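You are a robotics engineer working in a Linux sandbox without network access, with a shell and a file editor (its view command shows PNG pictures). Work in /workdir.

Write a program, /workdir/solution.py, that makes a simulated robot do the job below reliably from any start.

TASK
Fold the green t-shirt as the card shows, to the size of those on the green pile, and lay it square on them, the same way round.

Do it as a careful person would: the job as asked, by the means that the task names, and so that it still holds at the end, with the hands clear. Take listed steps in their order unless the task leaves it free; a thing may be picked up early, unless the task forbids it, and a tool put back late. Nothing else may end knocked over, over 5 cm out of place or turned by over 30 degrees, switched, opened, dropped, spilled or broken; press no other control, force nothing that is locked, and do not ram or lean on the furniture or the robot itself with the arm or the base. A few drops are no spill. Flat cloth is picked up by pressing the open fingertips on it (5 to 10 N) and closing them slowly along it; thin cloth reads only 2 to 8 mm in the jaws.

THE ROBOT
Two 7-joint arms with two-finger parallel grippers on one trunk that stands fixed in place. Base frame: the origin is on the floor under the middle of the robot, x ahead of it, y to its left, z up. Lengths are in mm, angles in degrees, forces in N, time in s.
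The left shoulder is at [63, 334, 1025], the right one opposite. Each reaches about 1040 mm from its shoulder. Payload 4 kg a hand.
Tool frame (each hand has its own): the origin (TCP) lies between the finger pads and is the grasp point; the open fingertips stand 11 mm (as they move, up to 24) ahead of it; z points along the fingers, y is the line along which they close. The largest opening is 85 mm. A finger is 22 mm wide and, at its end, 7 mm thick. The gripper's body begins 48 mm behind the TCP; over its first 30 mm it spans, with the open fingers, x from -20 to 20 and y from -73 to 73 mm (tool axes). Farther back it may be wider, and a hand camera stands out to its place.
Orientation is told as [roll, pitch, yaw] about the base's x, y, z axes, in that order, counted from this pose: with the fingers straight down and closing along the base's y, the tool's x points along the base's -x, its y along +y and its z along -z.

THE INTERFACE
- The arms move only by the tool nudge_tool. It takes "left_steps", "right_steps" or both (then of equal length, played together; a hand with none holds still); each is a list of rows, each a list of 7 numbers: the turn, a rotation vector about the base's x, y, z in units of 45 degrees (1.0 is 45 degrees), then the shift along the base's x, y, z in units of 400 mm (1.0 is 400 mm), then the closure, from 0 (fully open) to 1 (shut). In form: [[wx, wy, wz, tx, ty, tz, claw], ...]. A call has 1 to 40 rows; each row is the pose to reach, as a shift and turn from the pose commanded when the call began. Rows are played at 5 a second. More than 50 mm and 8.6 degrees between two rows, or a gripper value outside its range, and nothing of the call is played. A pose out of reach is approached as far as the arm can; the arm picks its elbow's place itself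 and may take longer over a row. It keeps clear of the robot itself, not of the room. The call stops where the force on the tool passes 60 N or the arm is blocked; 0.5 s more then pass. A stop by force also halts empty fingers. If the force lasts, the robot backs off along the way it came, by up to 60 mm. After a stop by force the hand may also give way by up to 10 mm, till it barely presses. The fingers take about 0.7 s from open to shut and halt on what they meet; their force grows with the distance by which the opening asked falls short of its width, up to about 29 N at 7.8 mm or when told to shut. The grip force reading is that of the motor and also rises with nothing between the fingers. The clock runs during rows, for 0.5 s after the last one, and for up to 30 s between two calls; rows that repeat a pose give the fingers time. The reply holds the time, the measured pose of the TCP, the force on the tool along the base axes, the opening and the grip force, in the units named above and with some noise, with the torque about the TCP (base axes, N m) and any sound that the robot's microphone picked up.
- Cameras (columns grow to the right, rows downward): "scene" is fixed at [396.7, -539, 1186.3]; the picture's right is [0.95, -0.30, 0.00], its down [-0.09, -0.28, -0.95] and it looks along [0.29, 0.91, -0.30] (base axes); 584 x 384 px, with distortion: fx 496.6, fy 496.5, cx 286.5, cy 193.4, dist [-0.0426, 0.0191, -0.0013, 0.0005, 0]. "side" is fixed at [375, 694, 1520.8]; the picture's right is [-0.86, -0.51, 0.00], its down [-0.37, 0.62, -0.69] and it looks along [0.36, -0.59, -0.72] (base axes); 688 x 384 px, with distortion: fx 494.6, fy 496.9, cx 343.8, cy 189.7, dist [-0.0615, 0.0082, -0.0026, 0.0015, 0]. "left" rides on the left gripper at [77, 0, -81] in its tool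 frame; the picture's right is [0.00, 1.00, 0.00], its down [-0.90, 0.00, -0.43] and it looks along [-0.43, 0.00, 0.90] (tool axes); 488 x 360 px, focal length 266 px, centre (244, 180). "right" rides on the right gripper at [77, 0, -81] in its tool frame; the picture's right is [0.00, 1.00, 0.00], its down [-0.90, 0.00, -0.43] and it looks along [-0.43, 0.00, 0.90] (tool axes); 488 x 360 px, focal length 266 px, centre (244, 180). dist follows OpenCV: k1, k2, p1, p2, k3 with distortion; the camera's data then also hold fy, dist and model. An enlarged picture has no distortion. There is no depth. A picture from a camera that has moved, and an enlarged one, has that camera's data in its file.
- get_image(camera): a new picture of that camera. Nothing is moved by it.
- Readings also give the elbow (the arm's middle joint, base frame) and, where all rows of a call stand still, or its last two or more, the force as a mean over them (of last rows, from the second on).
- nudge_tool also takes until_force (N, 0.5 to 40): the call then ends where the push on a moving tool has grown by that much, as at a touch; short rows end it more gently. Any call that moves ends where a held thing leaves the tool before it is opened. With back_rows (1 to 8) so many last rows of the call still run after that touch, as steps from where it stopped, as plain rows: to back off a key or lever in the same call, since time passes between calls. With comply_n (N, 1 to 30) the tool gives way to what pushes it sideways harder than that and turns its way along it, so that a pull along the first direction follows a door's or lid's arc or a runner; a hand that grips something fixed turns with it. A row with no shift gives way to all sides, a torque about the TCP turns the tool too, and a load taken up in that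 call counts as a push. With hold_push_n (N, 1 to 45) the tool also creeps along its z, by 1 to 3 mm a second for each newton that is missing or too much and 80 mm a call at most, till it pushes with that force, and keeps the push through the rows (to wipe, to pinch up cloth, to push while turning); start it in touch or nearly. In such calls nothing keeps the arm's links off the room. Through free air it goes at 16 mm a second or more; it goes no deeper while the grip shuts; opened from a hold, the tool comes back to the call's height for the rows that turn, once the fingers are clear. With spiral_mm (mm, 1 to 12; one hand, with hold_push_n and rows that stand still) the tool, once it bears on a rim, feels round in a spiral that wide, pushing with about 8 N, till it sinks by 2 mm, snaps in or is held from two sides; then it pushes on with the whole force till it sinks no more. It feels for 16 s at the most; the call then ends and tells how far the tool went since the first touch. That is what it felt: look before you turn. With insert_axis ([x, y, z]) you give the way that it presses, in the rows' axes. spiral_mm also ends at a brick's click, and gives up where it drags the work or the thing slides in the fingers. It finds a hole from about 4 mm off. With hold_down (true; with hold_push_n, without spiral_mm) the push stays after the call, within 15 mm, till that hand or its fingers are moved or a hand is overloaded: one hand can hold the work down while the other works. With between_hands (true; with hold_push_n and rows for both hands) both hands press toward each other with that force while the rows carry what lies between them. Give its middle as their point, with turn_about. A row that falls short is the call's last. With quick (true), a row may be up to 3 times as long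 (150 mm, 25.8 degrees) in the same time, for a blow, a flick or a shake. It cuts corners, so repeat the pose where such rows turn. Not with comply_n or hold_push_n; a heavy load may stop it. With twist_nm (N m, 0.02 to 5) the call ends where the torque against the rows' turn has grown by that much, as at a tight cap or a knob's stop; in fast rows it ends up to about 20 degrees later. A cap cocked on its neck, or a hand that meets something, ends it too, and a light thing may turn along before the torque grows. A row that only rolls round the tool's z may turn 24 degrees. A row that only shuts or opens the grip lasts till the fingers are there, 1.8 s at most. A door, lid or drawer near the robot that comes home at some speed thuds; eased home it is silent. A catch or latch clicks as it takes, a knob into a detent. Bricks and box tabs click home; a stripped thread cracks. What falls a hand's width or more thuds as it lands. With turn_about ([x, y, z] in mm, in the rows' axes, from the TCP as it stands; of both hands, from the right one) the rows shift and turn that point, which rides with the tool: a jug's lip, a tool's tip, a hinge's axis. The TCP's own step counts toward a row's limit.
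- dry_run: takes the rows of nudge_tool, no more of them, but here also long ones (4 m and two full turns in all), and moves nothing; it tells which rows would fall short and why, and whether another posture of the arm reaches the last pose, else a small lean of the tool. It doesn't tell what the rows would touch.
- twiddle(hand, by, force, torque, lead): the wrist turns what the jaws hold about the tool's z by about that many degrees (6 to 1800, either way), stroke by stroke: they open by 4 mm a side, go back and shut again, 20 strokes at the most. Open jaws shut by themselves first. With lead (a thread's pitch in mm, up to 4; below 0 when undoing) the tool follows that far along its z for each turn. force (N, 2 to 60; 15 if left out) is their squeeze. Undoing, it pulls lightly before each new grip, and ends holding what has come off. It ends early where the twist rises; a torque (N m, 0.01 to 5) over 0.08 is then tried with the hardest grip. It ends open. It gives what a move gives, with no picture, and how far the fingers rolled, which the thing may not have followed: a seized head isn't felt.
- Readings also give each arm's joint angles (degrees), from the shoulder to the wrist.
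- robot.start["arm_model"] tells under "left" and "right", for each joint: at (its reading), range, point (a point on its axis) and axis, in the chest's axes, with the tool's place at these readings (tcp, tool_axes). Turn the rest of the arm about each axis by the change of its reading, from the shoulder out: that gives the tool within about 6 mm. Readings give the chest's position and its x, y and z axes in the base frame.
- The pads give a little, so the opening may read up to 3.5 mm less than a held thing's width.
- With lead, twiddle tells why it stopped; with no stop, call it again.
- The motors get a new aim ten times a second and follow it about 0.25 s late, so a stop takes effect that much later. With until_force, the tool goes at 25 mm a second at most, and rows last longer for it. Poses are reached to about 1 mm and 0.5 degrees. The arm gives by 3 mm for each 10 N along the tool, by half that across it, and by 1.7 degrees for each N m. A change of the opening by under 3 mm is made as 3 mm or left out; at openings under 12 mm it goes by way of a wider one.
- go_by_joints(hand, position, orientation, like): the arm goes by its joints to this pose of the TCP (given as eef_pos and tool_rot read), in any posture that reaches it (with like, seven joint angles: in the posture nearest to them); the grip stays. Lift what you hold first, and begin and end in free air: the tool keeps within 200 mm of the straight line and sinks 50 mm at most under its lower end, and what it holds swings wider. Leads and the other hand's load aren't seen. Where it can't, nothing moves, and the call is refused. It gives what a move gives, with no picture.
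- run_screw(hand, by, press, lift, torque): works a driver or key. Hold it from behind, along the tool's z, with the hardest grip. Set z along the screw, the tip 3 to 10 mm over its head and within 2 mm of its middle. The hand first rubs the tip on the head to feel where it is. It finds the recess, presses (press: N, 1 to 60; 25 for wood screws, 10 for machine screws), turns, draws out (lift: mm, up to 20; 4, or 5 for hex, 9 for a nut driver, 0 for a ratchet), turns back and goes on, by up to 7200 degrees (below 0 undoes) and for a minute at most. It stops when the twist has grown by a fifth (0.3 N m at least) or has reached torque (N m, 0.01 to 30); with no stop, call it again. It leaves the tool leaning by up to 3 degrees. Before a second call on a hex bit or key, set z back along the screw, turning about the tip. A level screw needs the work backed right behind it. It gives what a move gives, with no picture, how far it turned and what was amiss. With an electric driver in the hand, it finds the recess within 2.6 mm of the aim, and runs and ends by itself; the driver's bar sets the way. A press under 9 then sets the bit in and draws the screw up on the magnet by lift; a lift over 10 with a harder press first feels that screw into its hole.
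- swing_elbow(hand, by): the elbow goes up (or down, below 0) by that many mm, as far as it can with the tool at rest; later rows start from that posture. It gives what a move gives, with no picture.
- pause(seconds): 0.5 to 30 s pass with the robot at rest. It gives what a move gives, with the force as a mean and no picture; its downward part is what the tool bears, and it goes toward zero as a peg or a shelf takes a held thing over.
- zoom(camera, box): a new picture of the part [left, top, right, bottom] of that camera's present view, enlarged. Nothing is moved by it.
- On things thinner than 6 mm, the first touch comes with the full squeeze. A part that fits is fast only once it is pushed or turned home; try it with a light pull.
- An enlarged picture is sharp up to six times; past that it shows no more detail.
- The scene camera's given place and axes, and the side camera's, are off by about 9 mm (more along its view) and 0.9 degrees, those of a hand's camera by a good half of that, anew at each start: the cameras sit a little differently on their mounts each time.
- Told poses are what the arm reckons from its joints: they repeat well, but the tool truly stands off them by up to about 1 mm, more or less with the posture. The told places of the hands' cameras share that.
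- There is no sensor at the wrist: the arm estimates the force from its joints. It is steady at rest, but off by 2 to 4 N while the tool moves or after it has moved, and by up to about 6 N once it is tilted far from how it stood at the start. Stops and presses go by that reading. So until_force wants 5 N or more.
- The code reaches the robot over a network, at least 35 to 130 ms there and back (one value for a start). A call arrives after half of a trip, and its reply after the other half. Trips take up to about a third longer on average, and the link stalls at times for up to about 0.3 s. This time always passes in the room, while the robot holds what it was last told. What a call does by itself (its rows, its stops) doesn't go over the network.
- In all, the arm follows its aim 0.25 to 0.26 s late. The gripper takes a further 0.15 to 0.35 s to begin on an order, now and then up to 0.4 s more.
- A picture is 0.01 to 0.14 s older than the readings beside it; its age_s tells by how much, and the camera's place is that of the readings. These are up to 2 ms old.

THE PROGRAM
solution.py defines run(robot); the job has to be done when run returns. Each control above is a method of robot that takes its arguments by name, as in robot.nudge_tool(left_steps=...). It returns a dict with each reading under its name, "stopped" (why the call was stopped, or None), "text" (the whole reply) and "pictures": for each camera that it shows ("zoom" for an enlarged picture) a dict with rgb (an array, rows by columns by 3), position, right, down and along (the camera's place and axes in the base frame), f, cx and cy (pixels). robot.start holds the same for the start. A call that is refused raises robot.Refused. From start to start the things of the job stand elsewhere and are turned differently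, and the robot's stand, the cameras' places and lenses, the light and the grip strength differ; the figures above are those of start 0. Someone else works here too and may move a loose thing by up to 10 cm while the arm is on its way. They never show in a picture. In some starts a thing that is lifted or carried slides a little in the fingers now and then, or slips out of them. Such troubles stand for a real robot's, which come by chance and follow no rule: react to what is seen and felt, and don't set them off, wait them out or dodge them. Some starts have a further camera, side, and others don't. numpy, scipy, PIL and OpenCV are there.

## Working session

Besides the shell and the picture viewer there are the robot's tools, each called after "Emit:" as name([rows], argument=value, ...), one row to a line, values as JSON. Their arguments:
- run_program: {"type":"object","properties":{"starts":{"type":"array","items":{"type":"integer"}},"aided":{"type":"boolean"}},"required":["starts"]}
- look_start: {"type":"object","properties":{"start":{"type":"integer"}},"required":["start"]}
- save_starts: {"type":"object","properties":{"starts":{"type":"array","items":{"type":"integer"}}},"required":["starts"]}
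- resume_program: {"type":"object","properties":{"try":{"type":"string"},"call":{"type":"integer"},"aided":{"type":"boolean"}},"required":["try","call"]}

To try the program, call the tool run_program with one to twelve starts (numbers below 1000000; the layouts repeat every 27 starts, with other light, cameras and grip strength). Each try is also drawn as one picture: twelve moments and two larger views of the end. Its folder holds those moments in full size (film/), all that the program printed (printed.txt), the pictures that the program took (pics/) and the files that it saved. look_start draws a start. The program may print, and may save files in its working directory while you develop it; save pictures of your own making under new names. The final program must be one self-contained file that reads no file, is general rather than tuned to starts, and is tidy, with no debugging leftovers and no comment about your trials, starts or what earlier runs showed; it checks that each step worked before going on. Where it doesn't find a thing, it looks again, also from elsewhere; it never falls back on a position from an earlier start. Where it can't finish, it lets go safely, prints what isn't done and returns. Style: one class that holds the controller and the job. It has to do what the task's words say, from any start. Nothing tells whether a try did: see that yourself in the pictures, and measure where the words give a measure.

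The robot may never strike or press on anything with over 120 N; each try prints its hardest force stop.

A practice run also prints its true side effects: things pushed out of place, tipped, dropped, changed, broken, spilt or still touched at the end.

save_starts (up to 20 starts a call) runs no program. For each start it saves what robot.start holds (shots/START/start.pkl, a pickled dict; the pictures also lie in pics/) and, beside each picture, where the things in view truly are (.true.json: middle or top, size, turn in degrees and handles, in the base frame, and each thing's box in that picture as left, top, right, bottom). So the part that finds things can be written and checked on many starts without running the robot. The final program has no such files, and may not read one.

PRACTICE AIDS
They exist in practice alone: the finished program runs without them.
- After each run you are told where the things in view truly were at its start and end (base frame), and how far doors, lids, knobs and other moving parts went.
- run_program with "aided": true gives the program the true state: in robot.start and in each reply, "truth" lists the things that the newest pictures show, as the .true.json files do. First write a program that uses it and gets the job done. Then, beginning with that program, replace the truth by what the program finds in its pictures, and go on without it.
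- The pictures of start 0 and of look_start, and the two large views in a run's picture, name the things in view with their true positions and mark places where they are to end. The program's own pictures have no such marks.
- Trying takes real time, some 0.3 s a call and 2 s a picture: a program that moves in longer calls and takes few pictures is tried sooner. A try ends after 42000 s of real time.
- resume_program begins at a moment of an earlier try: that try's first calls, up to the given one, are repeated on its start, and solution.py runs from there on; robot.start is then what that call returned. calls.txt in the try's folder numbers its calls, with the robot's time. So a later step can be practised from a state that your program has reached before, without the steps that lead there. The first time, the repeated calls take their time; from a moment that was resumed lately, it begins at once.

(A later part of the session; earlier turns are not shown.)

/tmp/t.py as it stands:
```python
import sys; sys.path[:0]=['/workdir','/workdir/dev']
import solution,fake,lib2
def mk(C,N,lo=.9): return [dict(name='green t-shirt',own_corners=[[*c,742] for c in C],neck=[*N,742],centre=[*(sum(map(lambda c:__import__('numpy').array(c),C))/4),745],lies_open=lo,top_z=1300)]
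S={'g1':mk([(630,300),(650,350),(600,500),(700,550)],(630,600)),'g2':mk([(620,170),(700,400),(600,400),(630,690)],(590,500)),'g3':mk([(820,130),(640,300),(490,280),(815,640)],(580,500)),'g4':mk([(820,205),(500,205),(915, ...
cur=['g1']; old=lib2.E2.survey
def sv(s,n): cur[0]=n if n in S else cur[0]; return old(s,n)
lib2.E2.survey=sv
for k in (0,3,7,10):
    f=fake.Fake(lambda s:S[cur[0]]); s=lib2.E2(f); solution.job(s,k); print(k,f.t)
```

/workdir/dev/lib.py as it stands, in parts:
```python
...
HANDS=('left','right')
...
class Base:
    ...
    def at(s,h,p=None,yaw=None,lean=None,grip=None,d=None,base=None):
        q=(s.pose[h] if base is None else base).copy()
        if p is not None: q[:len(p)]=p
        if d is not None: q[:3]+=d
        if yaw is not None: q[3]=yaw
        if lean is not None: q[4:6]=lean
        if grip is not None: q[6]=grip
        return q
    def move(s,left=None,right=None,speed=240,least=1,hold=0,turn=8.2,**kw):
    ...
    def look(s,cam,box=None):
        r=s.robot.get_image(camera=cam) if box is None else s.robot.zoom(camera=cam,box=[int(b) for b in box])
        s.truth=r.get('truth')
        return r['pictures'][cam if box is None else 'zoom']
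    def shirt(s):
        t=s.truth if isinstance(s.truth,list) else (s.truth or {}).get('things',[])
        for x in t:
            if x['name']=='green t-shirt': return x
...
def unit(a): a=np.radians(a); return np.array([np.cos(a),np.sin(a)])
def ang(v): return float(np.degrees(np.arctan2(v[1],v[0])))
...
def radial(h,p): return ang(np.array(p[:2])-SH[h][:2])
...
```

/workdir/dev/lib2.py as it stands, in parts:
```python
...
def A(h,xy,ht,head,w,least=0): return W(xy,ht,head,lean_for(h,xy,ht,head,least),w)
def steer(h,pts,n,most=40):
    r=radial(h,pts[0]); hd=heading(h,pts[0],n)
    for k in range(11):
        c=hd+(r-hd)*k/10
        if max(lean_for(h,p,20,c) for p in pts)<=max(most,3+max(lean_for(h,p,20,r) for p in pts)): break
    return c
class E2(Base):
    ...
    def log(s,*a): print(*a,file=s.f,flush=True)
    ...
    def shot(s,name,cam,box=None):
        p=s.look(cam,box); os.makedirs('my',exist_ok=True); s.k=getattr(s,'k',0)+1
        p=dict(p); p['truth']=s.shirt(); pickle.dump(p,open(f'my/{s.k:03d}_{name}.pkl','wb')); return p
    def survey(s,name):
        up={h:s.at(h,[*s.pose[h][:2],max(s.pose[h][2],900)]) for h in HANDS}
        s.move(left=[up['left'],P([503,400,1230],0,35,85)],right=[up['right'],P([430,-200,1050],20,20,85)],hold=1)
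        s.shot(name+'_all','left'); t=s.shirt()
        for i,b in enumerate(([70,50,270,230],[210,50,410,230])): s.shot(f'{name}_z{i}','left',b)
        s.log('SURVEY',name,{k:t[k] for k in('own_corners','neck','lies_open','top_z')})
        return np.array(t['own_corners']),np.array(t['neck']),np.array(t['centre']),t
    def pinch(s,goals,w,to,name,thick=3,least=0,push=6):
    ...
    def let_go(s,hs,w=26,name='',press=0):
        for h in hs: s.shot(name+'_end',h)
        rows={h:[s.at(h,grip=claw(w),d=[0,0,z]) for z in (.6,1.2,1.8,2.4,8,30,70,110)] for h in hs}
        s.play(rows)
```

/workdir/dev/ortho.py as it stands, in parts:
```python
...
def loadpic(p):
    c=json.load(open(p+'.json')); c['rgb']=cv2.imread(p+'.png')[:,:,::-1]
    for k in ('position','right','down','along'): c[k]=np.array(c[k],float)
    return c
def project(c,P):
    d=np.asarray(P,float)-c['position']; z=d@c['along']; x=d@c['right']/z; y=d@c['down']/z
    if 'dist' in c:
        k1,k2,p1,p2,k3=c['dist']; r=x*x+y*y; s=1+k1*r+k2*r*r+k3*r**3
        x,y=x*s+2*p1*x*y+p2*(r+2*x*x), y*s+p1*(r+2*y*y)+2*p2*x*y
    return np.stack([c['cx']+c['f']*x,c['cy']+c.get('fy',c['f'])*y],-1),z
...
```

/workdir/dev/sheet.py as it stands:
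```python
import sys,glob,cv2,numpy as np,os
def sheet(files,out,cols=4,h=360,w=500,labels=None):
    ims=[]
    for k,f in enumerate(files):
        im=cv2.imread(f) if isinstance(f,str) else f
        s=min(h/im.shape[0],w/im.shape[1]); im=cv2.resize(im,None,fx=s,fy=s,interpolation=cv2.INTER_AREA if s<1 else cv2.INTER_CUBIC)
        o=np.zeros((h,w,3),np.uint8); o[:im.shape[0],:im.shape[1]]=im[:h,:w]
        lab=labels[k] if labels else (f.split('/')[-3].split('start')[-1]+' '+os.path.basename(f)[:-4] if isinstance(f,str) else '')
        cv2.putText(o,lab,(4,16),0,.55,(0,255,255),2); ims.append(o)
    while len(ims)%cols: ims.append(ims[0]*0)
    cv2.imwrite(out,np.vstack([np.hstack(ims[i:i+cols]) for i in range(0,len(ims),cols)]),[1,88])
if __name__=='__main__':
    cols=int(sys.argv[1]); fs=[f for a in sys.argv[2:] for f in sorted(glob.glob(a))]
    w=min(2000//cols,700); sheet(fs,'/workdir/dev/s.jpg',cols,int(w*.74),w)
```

View /workdir/runs/006_start0/film.png

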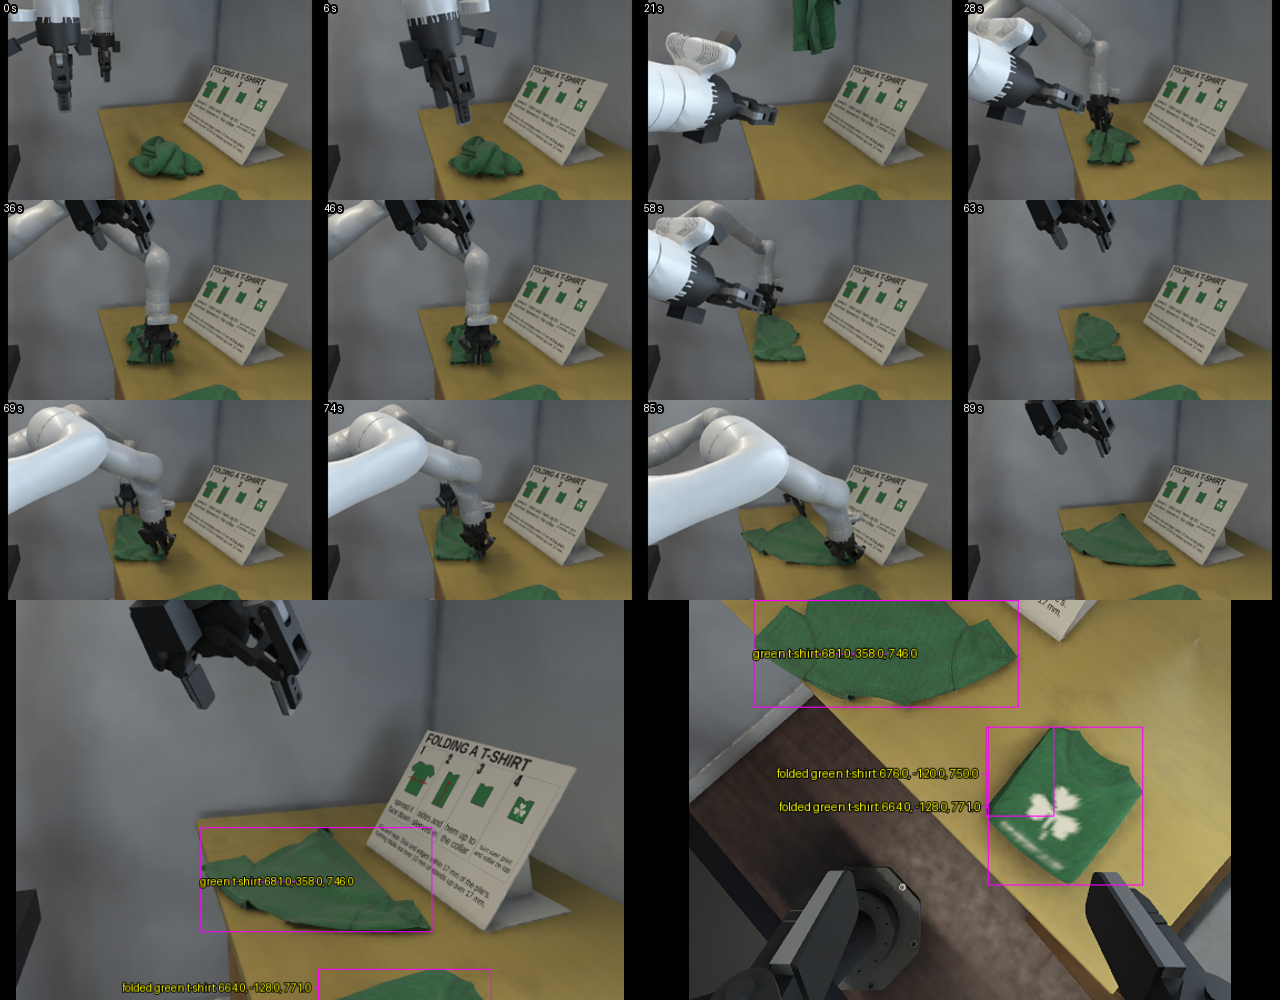

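View /workdir/runs/006_start0/pics/066_left.png

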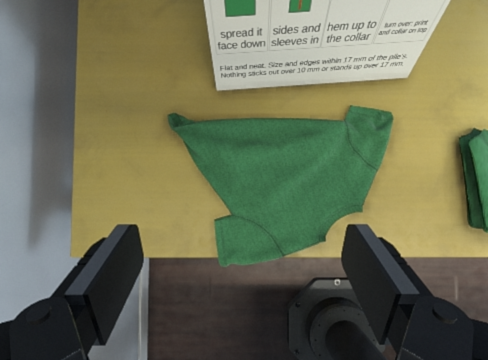

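```bash
cd /workdir; cat > solution.py <<'EOF'
import sys,traceback; sys.path.insert(0,'/workdir/dev')
from lib2 import *
STARTS=[5,6,10,13,14,16,20,22,23,24,25,26]
def run(robot):
    s=E2(robot)
    try: job(s,STARTS.index(int(os.getcwd().split('start')[-1])))
    except Exception: s.log(traceback.format_exc())
def nrm(v): v=np.array(v[:2],float); return v/np.linalg.norm(v)
def job(s,k):
    to=[0,3,5][k%3]; w=[30,22][k//3%2]; s.log('variant',k,'to',to,'w',w)
    late=lambda m:time.time()-s.t0>m*60
    def hang_lay(sign,to,name):
        y0,y1=(150,690) if sign>0 else (680,150); hd=lambda y:radial('left',(620,y))
        s.move(left=[s.at('left',d=[0,0,60]),A('left',(620,y0),570,hd(y0),to,40)])
        s.look('left'); t=s.shirt(); s.log('hang',t and t['own_corners'],t and t['top_z'])
        if t and t['top_z']<1200: return False
        way=[A('left',(630,y0+(y1-y0)*u**.8),20+510*(1-u),hd(y0+(y1-y0)*u),to,40*(1-u)) for u in(.0,.25,.5,.75,1)]
        s.move(left=way); s.let_go(['left'],34,name); return True
    def tip(h,c,m,depth=10):
        d=nrm(m-c); p=c[:2]+depth*d; return p,steer(h,[p],ang(d))
    def both(pl,hl,pr,hr,ll=0): return A('left',pl,hl,radial('left',pl),to,ll),A('right',pr,hr,radial('right',pr)+10,to,ll)
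    s.pinch({'left':((738,95),-45)},40,to+(2 if to else 0),'g1',thick=12)
    if not hang_lay(1,to+(2 if to else 0),'g1'): to=0; s.log('LOST g1')
    C,N,M,t=s.survey('g1')
    for n in range(4):
        a=2+np.argmax(C[2:,1]); b=a-2; s.log('diagonal',a,b)
        if C[b,1]>C[:,1].min()+40 or C[a,1]-C[b,1]<420:
            if late(35): return
            i=np.argmin(C[:,1]) if n%2==0 else np.argmax(np.linalg.norm(C-M,axis=1))
            s.pinch({'left':tip('left',C[i],M)},w,to,'g2',thick=6)
            if not hang_lay(-1 if i<2 else 1,to,'g2'): to=0; s.log('LOST g2')
            C,N,M,t=s.survey('g2'); continue
        s.pinch({'left':tip('left',C[a],M,14),'right':tip('right',C[b],M)},max(w,28),to,'g3',thick=8)
        D=490
        way=[(s.at('left',d=[0,0,60]),s.at('right',d=[0,0,60])),both((520,140+D),350,(520,140),350,15),both((470,140+D),270,(470,140),270,15),both((600,140+D),100,(600,140),100),both((815,140+D),8,(815,140),8)]
        s.move(left=[x[0] for x in way],right=[x[1] for x in way]); s.let_go(HANDS,30,'g3')
        C,N,M,t=s.survey('g3')
        if min(C[a,0],C[b,0])<760: s.log('LOST g3'); to=0
        elif t['lies_open']>.5 or late(35): break
    else: return
    c=5-a; gs=C[c,:2]; along=nrm(N-C[c]); inward=nrm(M-C[c])
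    def side_lay(ps,ph,name):
        s.pinch({'left':ps,'right':ph},w,to,name,thick=5)
        D=np.linalg.norm(ps[0]-ph[0]); D=max(D,330 if k%2==0 else 355); du=(85 if k%2==0 else 45); dv=np.sqrt(D*D-du*du); s.log('D',D)
        yh=235; ys=yh+dv
        way=[(s.at('left',d=[0,0,60]),s.at('right',d=[0,0,60])),both((500,ys),330+du,(500,yh),330,15),both((455,ys),220+du,(455,yh),220,15),both((560+du*.7,ys),90+du*.7,(560,yh),90),both((700+du,ys),40,(700,yh),30),both((780+du,ys),6,(780,yh),6)]
        s.move(left=[x[0] for x in way[:2]],right=[x[1] for x in way[:2]]); s.shot(name+'_hang','scene'); s.shot(name+'_hang','left')
        s.move(left=[x[0] for x in way[2:]],right=[x[1] for x in way[2:]]); s.let_go(HANDS,30,name)
    ps=gs+12*inward if k%2==0 else gs+55*along+12*inward
    while ps[0]<506: ps=ps+3*inward
    side_lay((ps,steer('left',[ps],ang(inward))),tip('right',C[b],M),'g4')
    C,N,M,t=s.survey('g4')
    if t['lies_open']<.75:
        if late(50) or C[c,0]<700 or C[b,0]<700: s.log('not flat'); return
        side_lay(tip('left',C[c],M,12),tip('right',C[b],M),'g4b'); C,N,M,t=s.survey('g4b')
        if t['lies_open']<.75: s.log('not flat'); return
    hf,hn=(C[0],C[1]) if C[0,0]>C[1,0] else (C[1],C[0]); sf=C[2] if C[2,0]>C[3,0] else C[3]
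    v=nrm((hf+hn)/2-N); u=np.array([-v[1],v[0]]); o=N[:2]
    uv=lambda p:np.array([(p[:2]-o)@u,(p[:2]-o)@v]); s.log('frame',o,ang(v),[uv(c).round() for c in C])
    def fold(gs,line,shift,name,end):
        o,n=line; rows={}; goals={}
        for h,p in gs.items():
            d=(p-o)@n; goals[h]=(p,steer(h,[p+shift[h]*n*.5,p-2*d*n],ang(n)+(90 if k%4>=2 and name=='near' else 0),45))
        s.pinch(goals,w,to,name,thick=4)
        for h,p in gs.items():
            d=(p-o)@n; hd=goals[h][1]; l0=goals[h][2]; q=p-d*n+shift[h]*n; r=[]
            if any(shift.values()):
                for t_ in np.linspace(0,1,6)[1:]: r.append(A(h,p+(q+.72*d*n-p)*t_,4+.66*d*t_,hd,to,l0))
                ts=np.linspace(.27,1,10)[1:]
            else: ts=np.linspace(0,1,12)[1:]
            for t_ in ts: r.append(A(h,q+d*np.cos(np.pi*t_)*n,.75*d*np.sin(np.pi*t_)+4+(end-4)*t_,hd,to,l0*(1 if name=='far' else 1-t_)))
            rows[h]=r+[r[-1]]
        s.move(**rows); s.let_go(list(gs),w+4,name)
    F=90
    fold({'left':sf[:2]-16*u+10*v,'right':hf[:2]-9*u-14*v},(o+F*u,u),{'left':90,'right':60},'far',12)
    C,N,M,t=s.survey('far')
    if late(85): return
    i=0 if np.linalg.norm(C[0]-hn)<np.linalg.norm(C[1]-hn) else 1; i=int(np.argmin(C[:2,0])); hn=C[i]; hf=C[1-i]; sn=C[3-i]
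    a0=ang(hn-N)+np.degrees(np.arctan2(160,425)); v=unit(a0); u=np.array([-v[1],v[0]]); o=N[:2]; s.log('frame',o,a0,[uv(c).round() for c in C])
    ps=o-232*u+105*v
    while ps[0]<508: ps=ps+3*u
    fold({'left':ps,'right':hn[:2]+9*u-14*v},(o-F*u,-u),{'left':0,'right':0},'near',14)
    C,N,M,t=s.survey('near')
    if late(90): return
    hm=(C[0,:2]+C[1,:2])/2; v=nrm(hm-N[:2]); u=np.array([-v[1],v[0]]); p=hm-14*v; e=N[:2]-10*v; d=np.linalg.norm(e-p)/2
    wide=k%2==1; hd=ang(u) if not wide else ang(-v)
    if wide: hd=steer('left',[e,p],hd,30)
    s.pinch({'left':(p-(0 if wide else 6)*v,hd)},80 if wide else 36,to+(2 if to else 0),'hem',thick=7); th=to+(2 if to else 0)
    s.move(left=[A('left',p+(e-p)*(1-np.cos(np.pi*t_))/2,.8*d*np.sin(np.pi*t_)+5+15*t_,hd,th) for t_ in np.linspace(0,1,17)[1:9]]); s.shot('hem_mid','scene')
    s.move(left=[A('left',p+(e-p)*(1-np.cos(np.pi*t_))/2,.8*d*np.sin(np.pi*t_)+5+15*t_,hd,th) for t_ in np.linspace(0,1,17)[9:]]); s.let_go(['left'],80 if wide else 36,'hem')
    C,N,M,t=s.survey('hem')
    if late(95): return
    p=N[:2]+25*v; hd=ang(u) if k%4<2 else steer('left',[p],ang(-v),30)
    s.pinch({'left':(p,hd)},70,0,'turn',thick=16,push=10)
    s.move(left=[A('left',p+60*v,100,hd,0),A('left',p+150*v,260,hd,0,20)]); s.shot('turn_hang','scene'); s.shot('turn_hang','left'); s.log(s.shirt())
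EOF
sed -i "s/'g1':mk(\[(630,300),(650,350),(600,500),(700,550)\]/'g1':mk([(630,300),(650,350),(600,500),(700,550)]/; s/'g2':mk(\[(620,170),(700,400),(600,400),(630,690)\]/'g2':mk([(700,400),(620,170),(600,400),(630,690)]/; s/'g3':mk(\[(820,130),(640,300)/'g3':mk([(640,300),(820,130)/; s/'g4':mk(\[(820,205),(500,205),(915,550),(430,550)\],(660,635))/'g4':mk([(470,225),(790,225),(885,570),(400,570)],(630,655))/; s/'far':mk(\[(700,205),(520,215)/'far':mk([(520,215),(700,205)/" /tmp/t.py; cd /tmp && python3 t.py; tail -5 /tmp/log.txt | cut -c1-300
```

```text
0 129.60000000000002
3 130.00000000000006
7 130.00000000000006
10 129.80000000000004
#108 t=124.6 real=0 l:[727.0, 609.8, 788.1] Fz0 o70.0 g20  
#110 t=125.6 real=0 l:[727.0, 609.8, 775.1] Fz0 o70.0 g20  
#111 t=127.8 real=0 l:[727.1, 610.4, 775.1] Fz0 o2.5 g20  
#113 t=129.8 real=0 l:[709.1, 457.7, 1026.5] Fz0 o2.5 g20  
{'name': 'green t-shirt', 'own_corners': [[700, 205, 742], [660, 215, 742], [640, 540, 742], [780, 560, 742]], 'neck': [730, 635, 742], 'centre': [np.float64(695.0), np.float64(380.0), 745], 'lies_open': 0.9, 'top_z': 1300}
```

Emit:
run_program(starts=[5,6,10,13,14,16,20,22,23,24,25,26], aided=true)

```text
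start 5: the program ran to its end; ended at 168 s after 115 calls; force stops 0; side effects: club tee is still touched; picture: runs/009_start5/film.png
truly, at the start (base frame, mm): green t-shirt middle [652.0, 174.0, 766.0], its own corners (two of the hem, then the upper outer ends) [[670.0, 167.0, 741.0], [636.0, 225.0, 741.0], [614.0, 261.0, 745.0], [719.0, 101.0, 741.0]], the middle of its top edge [652.0, 289.0, 741.0], 24% lying open; folded green t-shirt middle [734.0, -88.0, 771.0], turned -77.0 degrees; folded green t-shirt middle [744.0, -75.0, 750.0], turned -79.0 degrees
truly, at the end (base frame, mm): green t-shirt middle [760.0, 441.0, 923.0], its own corners (two of the hem, then the upper outer ends) [[783.0, 410.0, 968.0], [794.0, 419.0, 1005.0], [809.0, 436.0, 982.0], [687.0, 505.0, 784.0]], the middle of its top edge [759.0, 450.0, 981.0], 13% lying open; folded green t-shirt middle [734.0, -88.0, 771.0], turned -77.0 degrees; folded green t-shirt middle [744.0, -75.0, 750.0], turned -79.0 degrees

start 6: the program ran to its end; ended at 87 s after 50 calls; force stops 0; side effects: none; picture: runs/009_start6/film.png
truly, at the start (base frame, mm): green t-shirt middle [652.0, 174.0, 766.0], its own corners (two of the hem, then the upper outer ends) [[670.0, 167.0, 741.0], [636.0, 225.0, 741.0], [614.0, 261.0, 745.0], [719.0, 101.0, 741.0]], the middle of its top edge [652.0, 289.0, 741.0], 24% lying open; folded green t-shirt middle [688.0, -105.0, 771.0], turned -81.0 degrees; folded green t-shirt middle [699.0, -94.0, 750.0], turned -84.0 degrees
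truly, at the end (base frame, mm): green t-shirt middle [757.0, 498.0, 747.0], its own corners (two of the hem, then the upper outer ends) [[704.0, 435.0, 752.0], [919.0, 304.0, 753.0], [570.0, 346.0, 750.0], [850.0, 674.0, 741.0]], the middle of its top edge [626.0, 603.0, 746.0], 61% lying open; folded green t-shirt middle [688.0, -105.0, 771.0], turned -81.0 degrees; folded green t-shirt middle [699.0, -94.0, 750.0], turned -84.0 degrees

start 10: the program ran to its end; ended at 171 s after 113 calls; force stops 0; side effects: club tee is still touched; picture: runs/009_start10/film.png
truly, at the start (base frame, mm): green t-shirt middle [652.0, 174.0, 766.0], its own corners (two of the hem, then the upper outer ends) [[670.0, 167.0, 741.0], [636.0, 225.0, 741.0], [614.0, 261.0, 745.0], [719.0, 101.0, 741.0]], the middle of its top edge [652.0, 289.0, 741.0], 24% lying open; folded green t-shirt middle [714.0, -120.0, 771.0], turned -97.0 degrees; folded green t-shirt middle [724.0, -124.0, 750.0], turned -100.0 degrees
truly, at the end (base frame, mm): green t-shirt middle [711.0, 422.0, 938.0], its own corners (two of the hem, then the upper outer ends) [[673.0, 469.0, 1007.0], [763.0, 444.0, 936.0], [726.0, 432.0, 981.0], [699.0, 440.0, 751.0]], the middle of its top edge [726.0, 476.0, 994.0], 12% lying open; folding card middle [1029.0, 273.0, 873.0], turned -78.0 degrees; folded green t-shirt middle [714.0, -120.0, 771.0], turned -97.0 degrees; folded green t-shirt middle [724.0, -124.0, 750.0], turned -100.0 degrees

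start 13: the program ran to its end; ended at 173 s after 121 calls; force stops 0; side effects: club tee is still touched; picture: runs/009_start13/film.png
truly, at the start (base frame, mm): green t-shirt middle [652.0, 174.0, 766.0], its own corners (two of the hem, then the upper outer ends) [[670.0, 167.0, 741.0], [636.0, 225.0, 741.0], [614.0, 261.0, 745.0], [719.0, 101.0, 741.0]], the middle of its top edge [652.0, 289.0, 741.0], 24% lying open
truly, at the end (base frame, mm): green t-shirt middle [690.0, 429.0, 872.0], its own corners (two of the hem, then the upper outer ends) [[684.0, 376.0, 990.0], [716.0, 389.0, 1008.0], [692.0, 483.0, 741.0], [728.0, 364.0, 745.0]], the middle of its top edge [695.0, 450.0, 742.0], 12% lying open; folded green t-shirt middle [742.0, -106.0, 771.0], turned -105.0 degrees; folded green t-shirt middle [751.0, -106.0, 750.0], turned -108.0 degrees; folding card middle [1046.0, 235.0, 873.0], turned -87.0 degrees

start 14: the program ran to its end; ended at 69 s after 42 calls; force stops 0; side effects: none; picture: runs/009_start14/film.png
truly, at the start (base frame, mm): green t-shirt middle [652.0, 174.0, 766.0], its own corners (two of the hem, then the upper outer ends) [[670.0, 167.0, 741.0], [636.0, 225.0, 741.0], [614.0, 261.0, 745.0], [719.0, 101.0, 741.0]], the middle of its top edge [652.0, 289.0, 741.0], 24% lying open; folded green t-shirt middle [645.0, -141.0, 771.0], turned -94.0 degrees; folded green t-shirt middle [655.0, -142.0, 750.0], turned -96.0 degrees
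truly, at the end (base frame, mm): green t-shirt middle [610.0, 630.0, 744.0], its own corners (two of the hem, then the upper outer ends) [[516.0, 664.0, 742.0], [483.0, 562.0, 630.0], [453.0, 619.0, 701.0], [794.0, 667.0, 762.0]], the middle of its top edge [640.0, 690.0, 742.0], 35% lying open; folded green t-shirt middle [645.0, -141.0, 771.0], turned -94.0 degrees; folded green t-shirt middle [655.0, -142.0, 750.0], turned -96.0 degrees

start 16: the program ran to its end; ended at 101 s after 56 calls; force stops 0; side effects: none; picture: runs/009_start16/film.png
truly, at the start (base frame, mm): green t-shirt middle [652.0, 174.0, 766.0], its own corners (two of the hem, then the upper outer ends) [[670.0, 167.0, 741.0], [636.0, 225.0, 741.0], [614.0, 261.0, 745.0], [719.0, 101.0, 741.0]], the middle of its top edge [651.0, 289.0, 741.0], 24% lying open; folded green t-shirt middle [682.0, -117.0, 771.0], turned -57.0 degrees; folded green t-shirt middle [687.0, -112.0, 750.0], turned -59.0 degrees
truly, at the end (base frame, mm): green t-shirt middle [616.0, 602.0, 759.0], its own corners (two of the hem, then the upper outer ends) [[564.0, 640.0, 750.0], [620.0, 469.0, 742.0], [540.0, 463.0, 753.0], [829.0, 638.0, 744.0]], the middle of its top edge [588.0, 590.0, 797.0], 32% lying open; folded green t-shirt middle [682.0, -117.0, 771.0], turned -57.0 degrees; folded green t-shirt middle [687.0, -112.0, 750.0], turned -59.0 degrees

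start 20: the program ran to its end; ended at 75 s after 42 calls; force stops 0; side effects: none; picture: runs/009_start20/film.png
truly, at the start (base frame, mm): green t-shirt middle [652.0, 174.0, 766.0], its own corners (two of the hem, then the upper outer ends) [[670.0, 167.0, 741.0], [636.0, 225.0, 741.0], [614.0, 261.0, 745.0], [719.0, 101.0, 741.0]], the middle of its top edge [652.0, 289.0, 741.0], 24% lying open; folded green t-shirt middle [719.0, -115.0, 771.0], turned -73.0 degrees; folded green t-shirt middle [728.0, -104.0, 750.0], turned -75.0 degrees
truly, at the end (base frame, mm): green t-shirt middle [594.0, 628.0, 742.0], its own corners (two of the hem, then the upper outer ends) [[527.0, 721.0, 742.0], [472.0, 567.0, 625.0], [447.0, 592.0, 670.0], [820.0, 662.0, 748.0]], the middle of its top edge [615.0, 692.0, 754.0], 29% lying open; folded green t-shirt middle [719.0, -115.0, 771.0], turned -73.0 degrees; folded green t-shirt middle [728.0, -104.0, 750.0], turned -75.0 degrees

start 22: the program ran to its end; ended at 158 s after 104 calls; force stops 0; side effects: club tee is still touched; picture: runs/009_start22/film.png
truly, at the start (base frame, mm): green t-shirt middle [652.0, 174.0, 766.0], its own corners (two of the hem, then the upper outer ends) [[670.0, 167.0, 741.0], [636.0, 225.0, 741.0], [614.0, 261.0, 745.0], [719.0, 101.0, 741.0]], the middle of its top edge [651.0, 289.0, 741.0], 24% lying open; folded green t-shirt middle [641.0, -98.0, 771.0], turned -88.0 degrees; folded green t-shirt middle [651.0, -94.0, 750.0], turned -91.0 degrees
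truly, at the end (base frame, mm): green t-shirt middle [709.0, 508.0, 925.0], its own corners (two of the hem, then the upper outer ends) [[722.0, 413.0, 909.0], [752.0, 483.0, 1003.0], [745.0, 501.0, 890.0], [735.0, 571.0, 807.0]], the middle of its top edge [711.0, 490.0, 1013.0], 12% lying open; folded green t-shirt middle [641.0, -98.0, 771.0], turned -88.0 degrees; folded green t-shirt middle [651.0, -94.0, 750.0], turned -91.0 degrees

start 23: the program ran to its end; ended at 194 s after 126 calls; force stops 0; side effects: club tee is still touched; picture: runs/009_start23/film.png
truly, at the start (base frame, mm): green t-shirt middle [652.0, 174.0, 766.0], its own corners (two of the hem, then the upper outer ends) [[670.0, 167.0, 741.0], [636.0, 225.0, 741.0], [614.0, 261.0, 745.0], [719.0, 101.0, 741.0]], the middle of its top edge [652.0, 289.0, 741.0], 24% lying open; folded green t-shirt middle [678.0, -59.0, 771.0], turned -83.0 degrees; folded green t-shirt middle [690.0, -49.0, 750.0], turned -86.0 degrees
truly, at the end (base frame, mm): green t-shirt middle [786.0, 446.0, 904.0], its own corners (two of the hem, then the upper outer ends) [[747.0, 489.0, 1001.0], [777.0, 442.0, 987.0], [780.0, 536.0, 741.0], [803.0, 436.0, 894.0]], the middle of its top edge [717.0, 457.0, 936.0], 12% lying open; folded green t-shirt middle [678.0, -59.0, 771.0], turned -83.0 degrees; folded green t-shirt middle [690.0, -49.0, 750.0], turned -86.0 degrees; folding card middle [1003.0, 117.0, 873.0], turned -91.0 degrees

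start 24: the program ran to its end; ended at 170 s after 121 calls; force stops 0; side effects: club tee is still touched; picture: runs/009_start24/film.png
truly, at the start (base frame, mm): green t-shirt middle [652.0, 174.0, 766.0], its own corners (two of the hem, then the upper outer ends) [[670.0, 167.0, 741.0], [636.0, 225.0, 741.0], [614.0, 261.0, 745.0], [719.0, 101.0, 741.0]], the middle of its top edge [651.0, 289.0, 741.0], 24% lying open; folded green t-shirt middle [718.0, -110.0, 771.0], turned -107.0 degrees; folded green t-shirt middle [728.0, -109.0, 750.0], turned -109.0 degrees
truly, at the end (base frame, mm): green t-shirt middle [752.0, 454.0, 963.0], its own corners (two of the hem, then the upper outer ends) [[721.0, 473.0, 997.0], [783.0, 496.0, 1002.0], [827.0, 421.0, 951.0], [800.0, 426.0, 946.0]], the middle of its top edge [746.0, 462.0, 973.0], 14% lying open; folded green t-shirt middle [718.0, -110.0, 771.0], turned -107.0 degrees; folded green t-shirt middle [728.0, -109.0, 750.0], turned -109.0 degrees

start 25: the program ran to its end; ended at 84 s after 49 calls; force stops 0; side effects: none; picture: runs/009_start25/film.png
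truly, at the start (base frame, mm): green t-shirt middle [652.0, 174.0, 766.0], its own corners (two of the hem, then the upper outer ends) [[670.0, 167.0, 741.0], [636.0, 225.0, 741.0], [614.0, 261.0, 745.0], [719.0, 101.0, 741.0]], the middle of its top edge [651.0, 289.0, 741.0], 24% lying open
truly, at the end (base frame, mm): green t-shirt middle [647.0, 577.0, 755.0], its own corners (two of the hem, then the upper outer ends) [[479.0, 514.0, 692.0], [584.0, 700.0, 742.0], [881.0, 557.0, 762.0], [636.0, 621.0, 741.0]], the middle of its top edge [679.0, 669.0, 742.0], 38% lying open; folded green t-shirt middle [689.0, -114.0, 771.0], turned -98.0 degrees; folded green t-shirt middle [699.0, -117.0, 750.0], turned -101.0 degrees

start 26: the program ran to its end; ended at 201 s after 141 calls; force stops 0; side effects: club tee is still touched; picture: runs/009_start26/film.png
truly, at the start (base frame, mm): green t-shirt middle [652.0, 174.0, 766.0], its own corners (two of the hem, then the upper outer ends) [[670.0, 167.0, 741.0], [636.0, 225.0, 741.0], [614.0, 261.0, 745.0], [719.0, 101.0, 741.0]], the middle of its top edge [652.0, 289.0, 741.0], 24% lying open; folded green t-shirt middle [707.0, -69.0, 771.0], turned -101.0 degrees
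truly, at the end (base frame, mm): green t-shirt middle [751.0, 456.0, 938.0], its own corners (two of the hem, then the upper outer ends) [[751.0, 495.0, 999.0], [736.0, 468.0, 984.0], [770.0, 469.0, 890.0], [769.0, 407.0, 936.0]], the middle of its top edge [756.0, 481.0, 980.0], 13% lying open; folded green t-shirt middle [707.0, -69.0, 771.0], turned -101.0 degrees; folded green t-shirt middle [717.0, -71.0, 750.0], turned -104.0 degrees
```

```bash
cd /workdir; for k in 5 6 10 13 14 16 20 22 23 24 25 26; do echo "== $k"; grep -E "^(variant|SURVEY|LOST|not|Trace|D )" runs/009_start$k/log.txt | sed -e "s/'own_corners'://; s/\.0//g; s/'//g" | cut -c1-170; tail -2 runs/009_start$k/log.txt | head -1 | cut -c1-40; done
```

```text
== 5
variant 0 to 0 w 30
SURVEY g1 { [[605, 471, 742], [592, 274, 745], [572, 315, 741], [602, 691, 745]], neck: [532, 512, 742], lies_open: 0.4, top_z: 793}
SURVEY g2 { [[602, 389, 788], [629, 149, 742], [587, 477, 776], [548, 591, 741]], neck: [610, 382, 742], lies_open: 0.32, top_z: 795}
SURVEY g3 { [[678, 328, 742], [822, 147, 744], [502, 274, 747], [832, 640, 747]], neck: [606, 515, 742], lies_open: 0.71, top_z: 762}
D 330
SURVEY g4 { [[552, 226, 751], [802, 231, 752], [869, 553, 769], [605, 498, 742]], neck: [680, 618, 742], lies_open: 0.81, top_z: 777}
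SURVEY far { [[605, 238, 750], [809, 236, 747], [795, 547, 784], [645, 524, 741]], neck: [763, 626, 742], lies_open: 0.65, top_z: 788}
SURVEY near { [[709, 231, 749], [810, 236, 747], [800, 555, 786], [648, 518, 741]], neck: [760, 625, 742], lies_open: 0.56, top_z: 786}
SURVEY hem { [[774, 525, 773], [787, 572, 785], [801, 570, 767], [648, 519, 741]], neck: [760, 624, 742], lies_open: 0.33, top_z: 797}
#114 t=168.2 real=4261 l:[753.2, 448.2, 
== 6
variant 1 to 3 w 30
SURVEY g1 { [[637, 453, 742], [587, 262, 744], [577, 299, 741], [612, 694, 741]], neck: [549, 515, 742], lies_open: 0.41, top_z: 792}
SURVEY g3 { [[696, 428, 751], [921, 308, 753], [563, 332, 748], [831, 644, 741]], neck: [611, 589, 744], lies_open: 0.58, top_z: 780}
D 355
SURVEY g4 { [[704, 435, 752], [919, 304, 753], [570, 346, 750], [850, 674, 741]], neck: [626, 603, 746], lies_open: 0.61, top_z: 770}
not flat
SURVEY g4 {'own_corners': [[704.0, 435.0
== 10
variant 2 to 5 w 30
LOST g1
SURVEY g1 { [[670, 167, 741], [636, 225, 741], [614, 261, 746], [743, 67, 741]], neck: [669, 279, 742], lies_open: 0.26, top_z: 808}
SURVEY g2 { [[671, 408, 757], [576, 264, 751], [587, 283, 741], [642, 695, 749]], neck: [636, 530, 750], lies_open: 0.33, top_z: 783}
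SURVEY g3 { [[685, 407, 742], [881, 234, 751], [540, 319, 748], [855, 626, 747]], neck: [629, 563, 742], lies_open: 0.6, top_z: 788}
D 336.2750369936965
SURVEY g4 { [[492, 285, 751], [774, 235, 747], [869, 567, 769], [587, 476, 741]], neck: [677, 628, 742], lies_open: 0.78, top_z: 781}
SURVEY far { [[551, 271, 751], [743, 241, 762], [778, 576, 778], [607, 496, 741]], neck: [760, 636, 742], lies_open: 0.58, top_z: 778}
SURVEY near { [[647, 261, 755], [738, 239, 763], [774, 573, 780], [607, 496, 741]], neck: [760, 636, 742], lies_open: 0.54, top_z: 780}
SURVEY hem { [[726, 547, 785], [827, 575, 742], [778, 578, 761], [607, 496, 741]], neck: [762, 632, 742], lies_open: 0.28, top_z: 787}
#112 t=170.7 real=4512 l:[724.1, 456.6, 
== 13
variant 3 to 0 w 22
SURVEY g1 { [[636, 431, 749], [588, 268, 745], [590, 311, 742], [600, 691, 746]], neck: [537, 518, 742], lies_open: 0.37, top_z: 790}
SURVEY g3 { [[687, 384, 742], [860, 204, 750], [558, 322, 753], [839, 640, 745]], neck: [637, 572, 742], lies_open: 0.61, top_z: 775}
D 355
SURVEY g4 { [[494, 292, 741], [796, 240, 744], [777, 553, 771], [683, 529, 745]], neck: [694, 635, 742], lies_open: 0.72, top_z: 781}
D 355
SURVEY g4b { [[505, 248, 757], [794, 233, 746], [851, 580, 753], [662, 498, 746]], neck: [617, 603, 742], lies_open: 0.75, top_z: 782}
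SURVEY far { [[543, 268, 757], [760, 236, 759], [687, 561, 764], [731, 503, 746]], neck: [699, 615, 742], lies_open: 0.55, top_z: 780}
SURVEY near { [[609, 267, 750], [758, 236, 762], [685, 557, 767], [733, 501, 745]], neck: [700, 615, 742], lies_open: 0.52, top_z: 780}
SURVEY hem { [[684, 524, 778], [694, 524, 780], [686, 573, 749], [733, 501, 745]], neck: [704, 617, 741], lies_open: 0.25, top_z: 791}
#120 t=172.6 real=4528 l:[688.4, 437.6, 
== 14
variant 4 to 3 w 22
SURVEY g1 { [[643, 440, 742], [585, 279, 742], [575, 311, 741], [607, 692, 741]], neck: [555, 513, 742], lies_open: 0.36, top_z: 793}
LOST g2
SURVEY g2 { [[642, 439, 742], [595, 270, 742], [575, 309, 741], [606, 692, 741]], neck: [555, 513, 742], lies_open: 0.37, top_z: 793}
SURVEY g3 { [[516, 664, 742], [483, 562, 630], [453, 619, 701], [794, 667, 762]], neck: [640, 690, 742], lies_open: 0.35, top_z: 778}
LOST g3
LOST g3
== 16
variant 5 to 5 w 22
LOST g1
SURVEY g1 { [[670, 167, 741], [636, 225, 741], [614, 261, 746], [743, 68, 741]], neck: [663, 284, 741], lies_open: 0.26, top_z: 809}
SURVEY g2 { [[610, 402, 786], [590, 292, 749], [598, 313, 741], [678, 706, 745]], neck: [648, 471, 759], lies_open: 0.38, top_z: 797}
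SURVEY g2 { [[656, 391, 742], [692, 255, 742], [635, 239, 753], [640, 699, 750]], neck: [560, 458, 759], lies_open: 0.43, top_z: 784}
SURVEY g3 { [[564, 640, 750], [620, 469, 742], [540, 463, 753], [829, 638, 744]], neck: [588, 590, 797], lies_open: 0.32, top_z: 815}
LOST g3
LOST g3
== 20
variant 6 to 0 w 30
SURVEY g1 { [[638, 486, 742], [592, 273, 742], [592, 304, 741], [606, 701, 749]], neck: [550, 497, 742], lies_open: 0.38, top_z: 796}
SURVEY g3 { [[527, 721, 742], [472, 567, 625], [447, 592, 670], [822, 650, 756]], neck: [615, 692, 755], lies_open: 0.29, top_z: 779}
LOST g3
LOST g2
SURVEY g2 { [[527, 721, 742], [472, 567, 625], [447, 592, 670], [820, 662, 748]], neck: [615, 692, 754], lies_open: 0.29, top_z: 779}
SURVEY g2 {'own_corners': [[527.0, 721.0
== 22
variant 7 to 3 w 30
SURVEY g1 { [[629, 443, 741], [594, 254, 744], [565, 279, 743], [604, 700, 742]], neck: [546, 508, 742], lies_open: 0.41, top_z: 787}
SURVEY g3 { [[673, 408, 745], [868, 205, 746], [548, 302, 749], [835, 638, 741]], neck: [613, 558, 742], lies_open: 0.61, top_z: 774}
D 355
SURVEY g4 { [[529, 287, 754], [839, 298, 743], [785, 566, 766], [580, 535, 741]], neck: [695, 653, 742], lies_open: 0.75, top_z: 784}
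SURVEY far { [[529, 287, 754], [839, 298, 743], [785, 566, 766], [580, 535, 741]], neck: [695, 653, 742], lies_open: 0.75, top_z: 784}
SURVEY near { [[625, 279, 757], [831, 280, 745], [783, 567, 766], [570, 535, 741]], neck: [692, 653, 742], lies_open: 0.73, top_z: 775}
SURVEY hem { [[726, 537, 775], [759, 642, 774], [784, 571, 764], [570, 534, 741]], neck: [698, 654, 742], lies_open: 0.33, top_z: 791}
#103 t=157.4 real=3657 l:[712.7, 461.5, 
== 23
variant 8 to 5 w 30
LOST g1
SURVEY g1 { [[671, 166, 741], [636, 225, 741], [614, 260, 747], [732, 59, 741]], neck: [672, 250, 743], lies_open: 0.27, top_z: 804}
SURVEY g2 { [[681, 427, 765], [583, 289, 750], [594, 291, 741], [668, 684, 741]], neck: [595, 496, 741], lies_open: 0.38, top_z: 794}
SURVEY g2 { [[625, 432, 741], [718, 259, 742], [670, 233, 758], [640, 692, 744]], neck: [578, 450, 751], lies_open: 0.42, top_z: 781}
SURVEY g3 { [[684, 322, 743], [815, 128, 742], [514, 262, 751], [854, 601, 746]], neck: [622, 495, 742], lies_open: 0.69, top_z: 764}
D 330
SURVEY g4 { [[587, 226, 757], [819, 246, 757], [815, 503, 765], [472, 536, 709]], neck: [702, 623, 742], lies_open: 0.84, top_z: 780}
SURVEY far { [[641, 240, 756], [842, 242, 751], [915, 500, 769], [533, 550, 748]], neck: [783, 627, 742], lies_open: 0.84, top_z: 771}
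SURVEY near { [[730, 247, 757], [843, 242, 751], [915, 501, 768], [820, 546, 750]], neck: [781, 628, 742], lies_open: 0.52, top_z: 772}
SURVEY hem { [[734, 662, 763], [775, 567, 774], [915, 500, 764], [820, 546, 749]], neck: [779, 623, 742], lies_open: 0.26, top_z: 795}
#125 t=193.9 real=4805 l:[775.3, 446.6, 
== 24
variant 9 to 0 w 22
SURVEY g1 { [[630, 451, 750], [572, 268, 742], [574, 306, 741], [602, 697, 742]], neck: [535, 521, 742], lies_open: 0.4, top_z: 794}
SURVEY g3 { [[658, 392, 742], [867, 197, 744], [560, 303, 751], [823, 643, 741]], neck: [616, 561, 745], lies_open: 0.61, top_z: 767}
D 355
SURVEY g4 { [[627, 286, 742], [821, 300, 746], [775, 577, 765], [693, 548, 741]], neck: [682, 630, 742], lies_open: 0.59, top_z: 782}
D 355
SURVEY g4b { [[528, 275, 747], [789, 230, 745], [844, 558, 775], [473, 578, 724]], neck: [695, 646, 742], lies_open: 0.86, top_z: 775}
SURVEY far { [[581, 279, 747], [787, 230, 755], [831, 552, 773], [535, 587, 752]], neck: [767, 643, 742], lies_open: 0.75, top_z: 782}
SURVEY near { [[665, 284, 751], [785, 231, 757], [834, 549, 774], [818, 530, 771]], neck: [767, 643, 742], lies_open: 0.51, top_z: 784}
SURVEY hem { [[737, 641, 760], [813, 650, 772], [836, 552, 775], [818, 544, 771]], neck: [765, 642, 742], lies_open: 0.23, top_z: 798}
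#120 t=170.1 real=4396 l:[739.0, 464.8, 
== 25
variant 10 to 3 w 22
SURVEY g1 { [[622, 477, 742], [602, 263, 742], [579, 288, 743], [602, 696, 743]], neck: [556, 502, 741], lies_open: 0.4, top_z: 797}
SURVEY g3 { [[671, 336, 742], [791, 133, 742], [524, 278, 749], [816, 562, 749]], neck: [646, 511, 742], lies_open: 0.62, top_z: 773}
D 330
SURVEY g4 { [[479, 514, 692], [584, 700, 742], [881, 557, 762], [636, 621, 741]], neck: [679, 669, 742], lies_open: 0.38, top_z: 798}
not flat
SURVEY g4 {'own_corners': [[479.0, 514.0
== 26
variant 11 to 5 w 22
LOST g1
SURVEY g1 { [[679, 163, 741], [636, 224, 741], [612, 259, 748], [759, 78, 741]], neck: [673, 245, 743], lies_open: 0.26, top_z: 805}
SURVEY g2 { [[662, 456, 750], [569, 293, 742], [570, 333, 741], [645, 659, 741]], neck: [577, 529, 742], lies_open: 0.33, top_z: 796}
LOST g2
SURVEY g2 { [[662, 456, 750], [573, 288, 742], [572, 334, 741], [645, 659, 741]], neck: [577, 529, 742], lies_open: 0.33, top_z: 796}
SURVEY g2 { [[693, 407, 755], [622, 162, 762], [665, 379, 741], [574, 608, 746]], neck: [710, 537, 746], lies_open: 0.44, top_z: 793}
SURVEY g3 { [[677, 363, 742], [835, 164, 744], [513, 280, 750], [825, 648, 741]], neck: [607, 528, 742], lies_open: 0.66, top_z: 766}
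D 355
SURVEY g4 { [[507, 255, 752], [767, 234, 749], [783, 562, 773], [478, 550, 699]], neck: [687, 644, 742], lies_open: 0.83, top_z: 774}
SURVEY far { [[555, 283, 753], [764, 245, 748], [873, 548, 761], [539, 578, 741]], neck: [791, 642, 742], lies_open: 0.8, top_z: 777}
SURVEY near { [[665, 260, 757], [762, 245, 748], [869, 549, 757], [803, 529, 752]], neck: [787, 643, 742], lies_open: 0.59, top_z: 776}
SURVEY hem { [[750, 648, 766], [730, 618, 778], [869, 556, 756], [803, 536, 753]], neck: [786, 642, 741], lies_open: 0.27, top_z: 801}
#140 t=201.2 real=4741 l:[750.8, 462.9, 
```

```bash
cd /workdir; cat > dev/view.py <<'EOF'
# usage: view.py cols mode pattern...   mode: o = ortho, r = raw
import sys,glob,pickle,numpy as np,cv2,os
sys.path.insert(0,'/workdir/dev')
from ortho import *
from sheet import sheet
def load(f):
    c=pickle.load(open(f,'rb'))
    for k in ('position','right','down','along'): c[k]=np.array(c[k],float)
    return c
def top(c,x0=400,x1=1000,y0=50,y1=800,s=1.):
    xs=np.arange(x1,x0,-s); ys=np.arange(y1,y0,-s); X,Y=np.meshgrid(xs,ys,indexing='ij'); uv,d=project(c,np.stack([X,Y,np.full_like(X,744)],-1))
    im=cv2.remap(np.ascontiguousarray(c['rgb'][:,:,::-1]),uv[...,0].astype('f4')-.5,uv[...,1].astype('f4')-.5,cv2.INTER_CUBIC)
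    for x in range(x0+100,x1,100): cv2.putText(im,str(x),(0,int((x1-x)/s)+4),0,.5,(0,0,255),1)
    for y in range(-200,y1,100): cv2.putText(im,str(y),(int((y1-y)/s)-12,im.shape[0]-4),0,.5,(0,0,255),1)
    return im
if __name__=='__main__':
    cols=int(sys.argv[1]); mode=sys.argv[2]; fs=[f for a in sys.argv[3:] for f in sorted(glob.glob(a))]
    ims=[top(load(f)) if mode=='o' else np.ascontiguousarray(load(f)['rgb'][:,:,::-1]) for f in fs]
    w=min(2000//cols,750); sheet(ims,'/workdir/dev/s.jpg',cols,int(w*(.8 if mode=='o' else .74)),w,[f.split('/')[-3].split('start')[-1]+' '+os.path.basename(f)[:-4] for f in fs])
EOF
R=runs/009_start; python3 dev/view.py 6 o "${R}5/my/*g[134]_all*" "${R}5/my/*far_all*" "${R}5/my/*near_all*" "${R}5/my/*hem_all*" "${R}23/my/*g1_all*" "${R}23/my/*g[34]_all*" "${R}23/my/*far_all*" "${R}23/my/*near_all*" "${R}23/my/*hem_all*"  "${R}24/my/*g[34]_all*" "${R}24/my/*g4b_all*" "${R}24/my/*far_all*" "${R}24/my/*near_all*" "${R}24/my/*hem_all*" "${R}26/my/*g1_all*" "${R}26/my/*g[34]_all*" "${R}26/my/*far_all*" "${R}26/my/*near_all*" "${R}26/my/*hem_all*"
```

```text
(no output)
```

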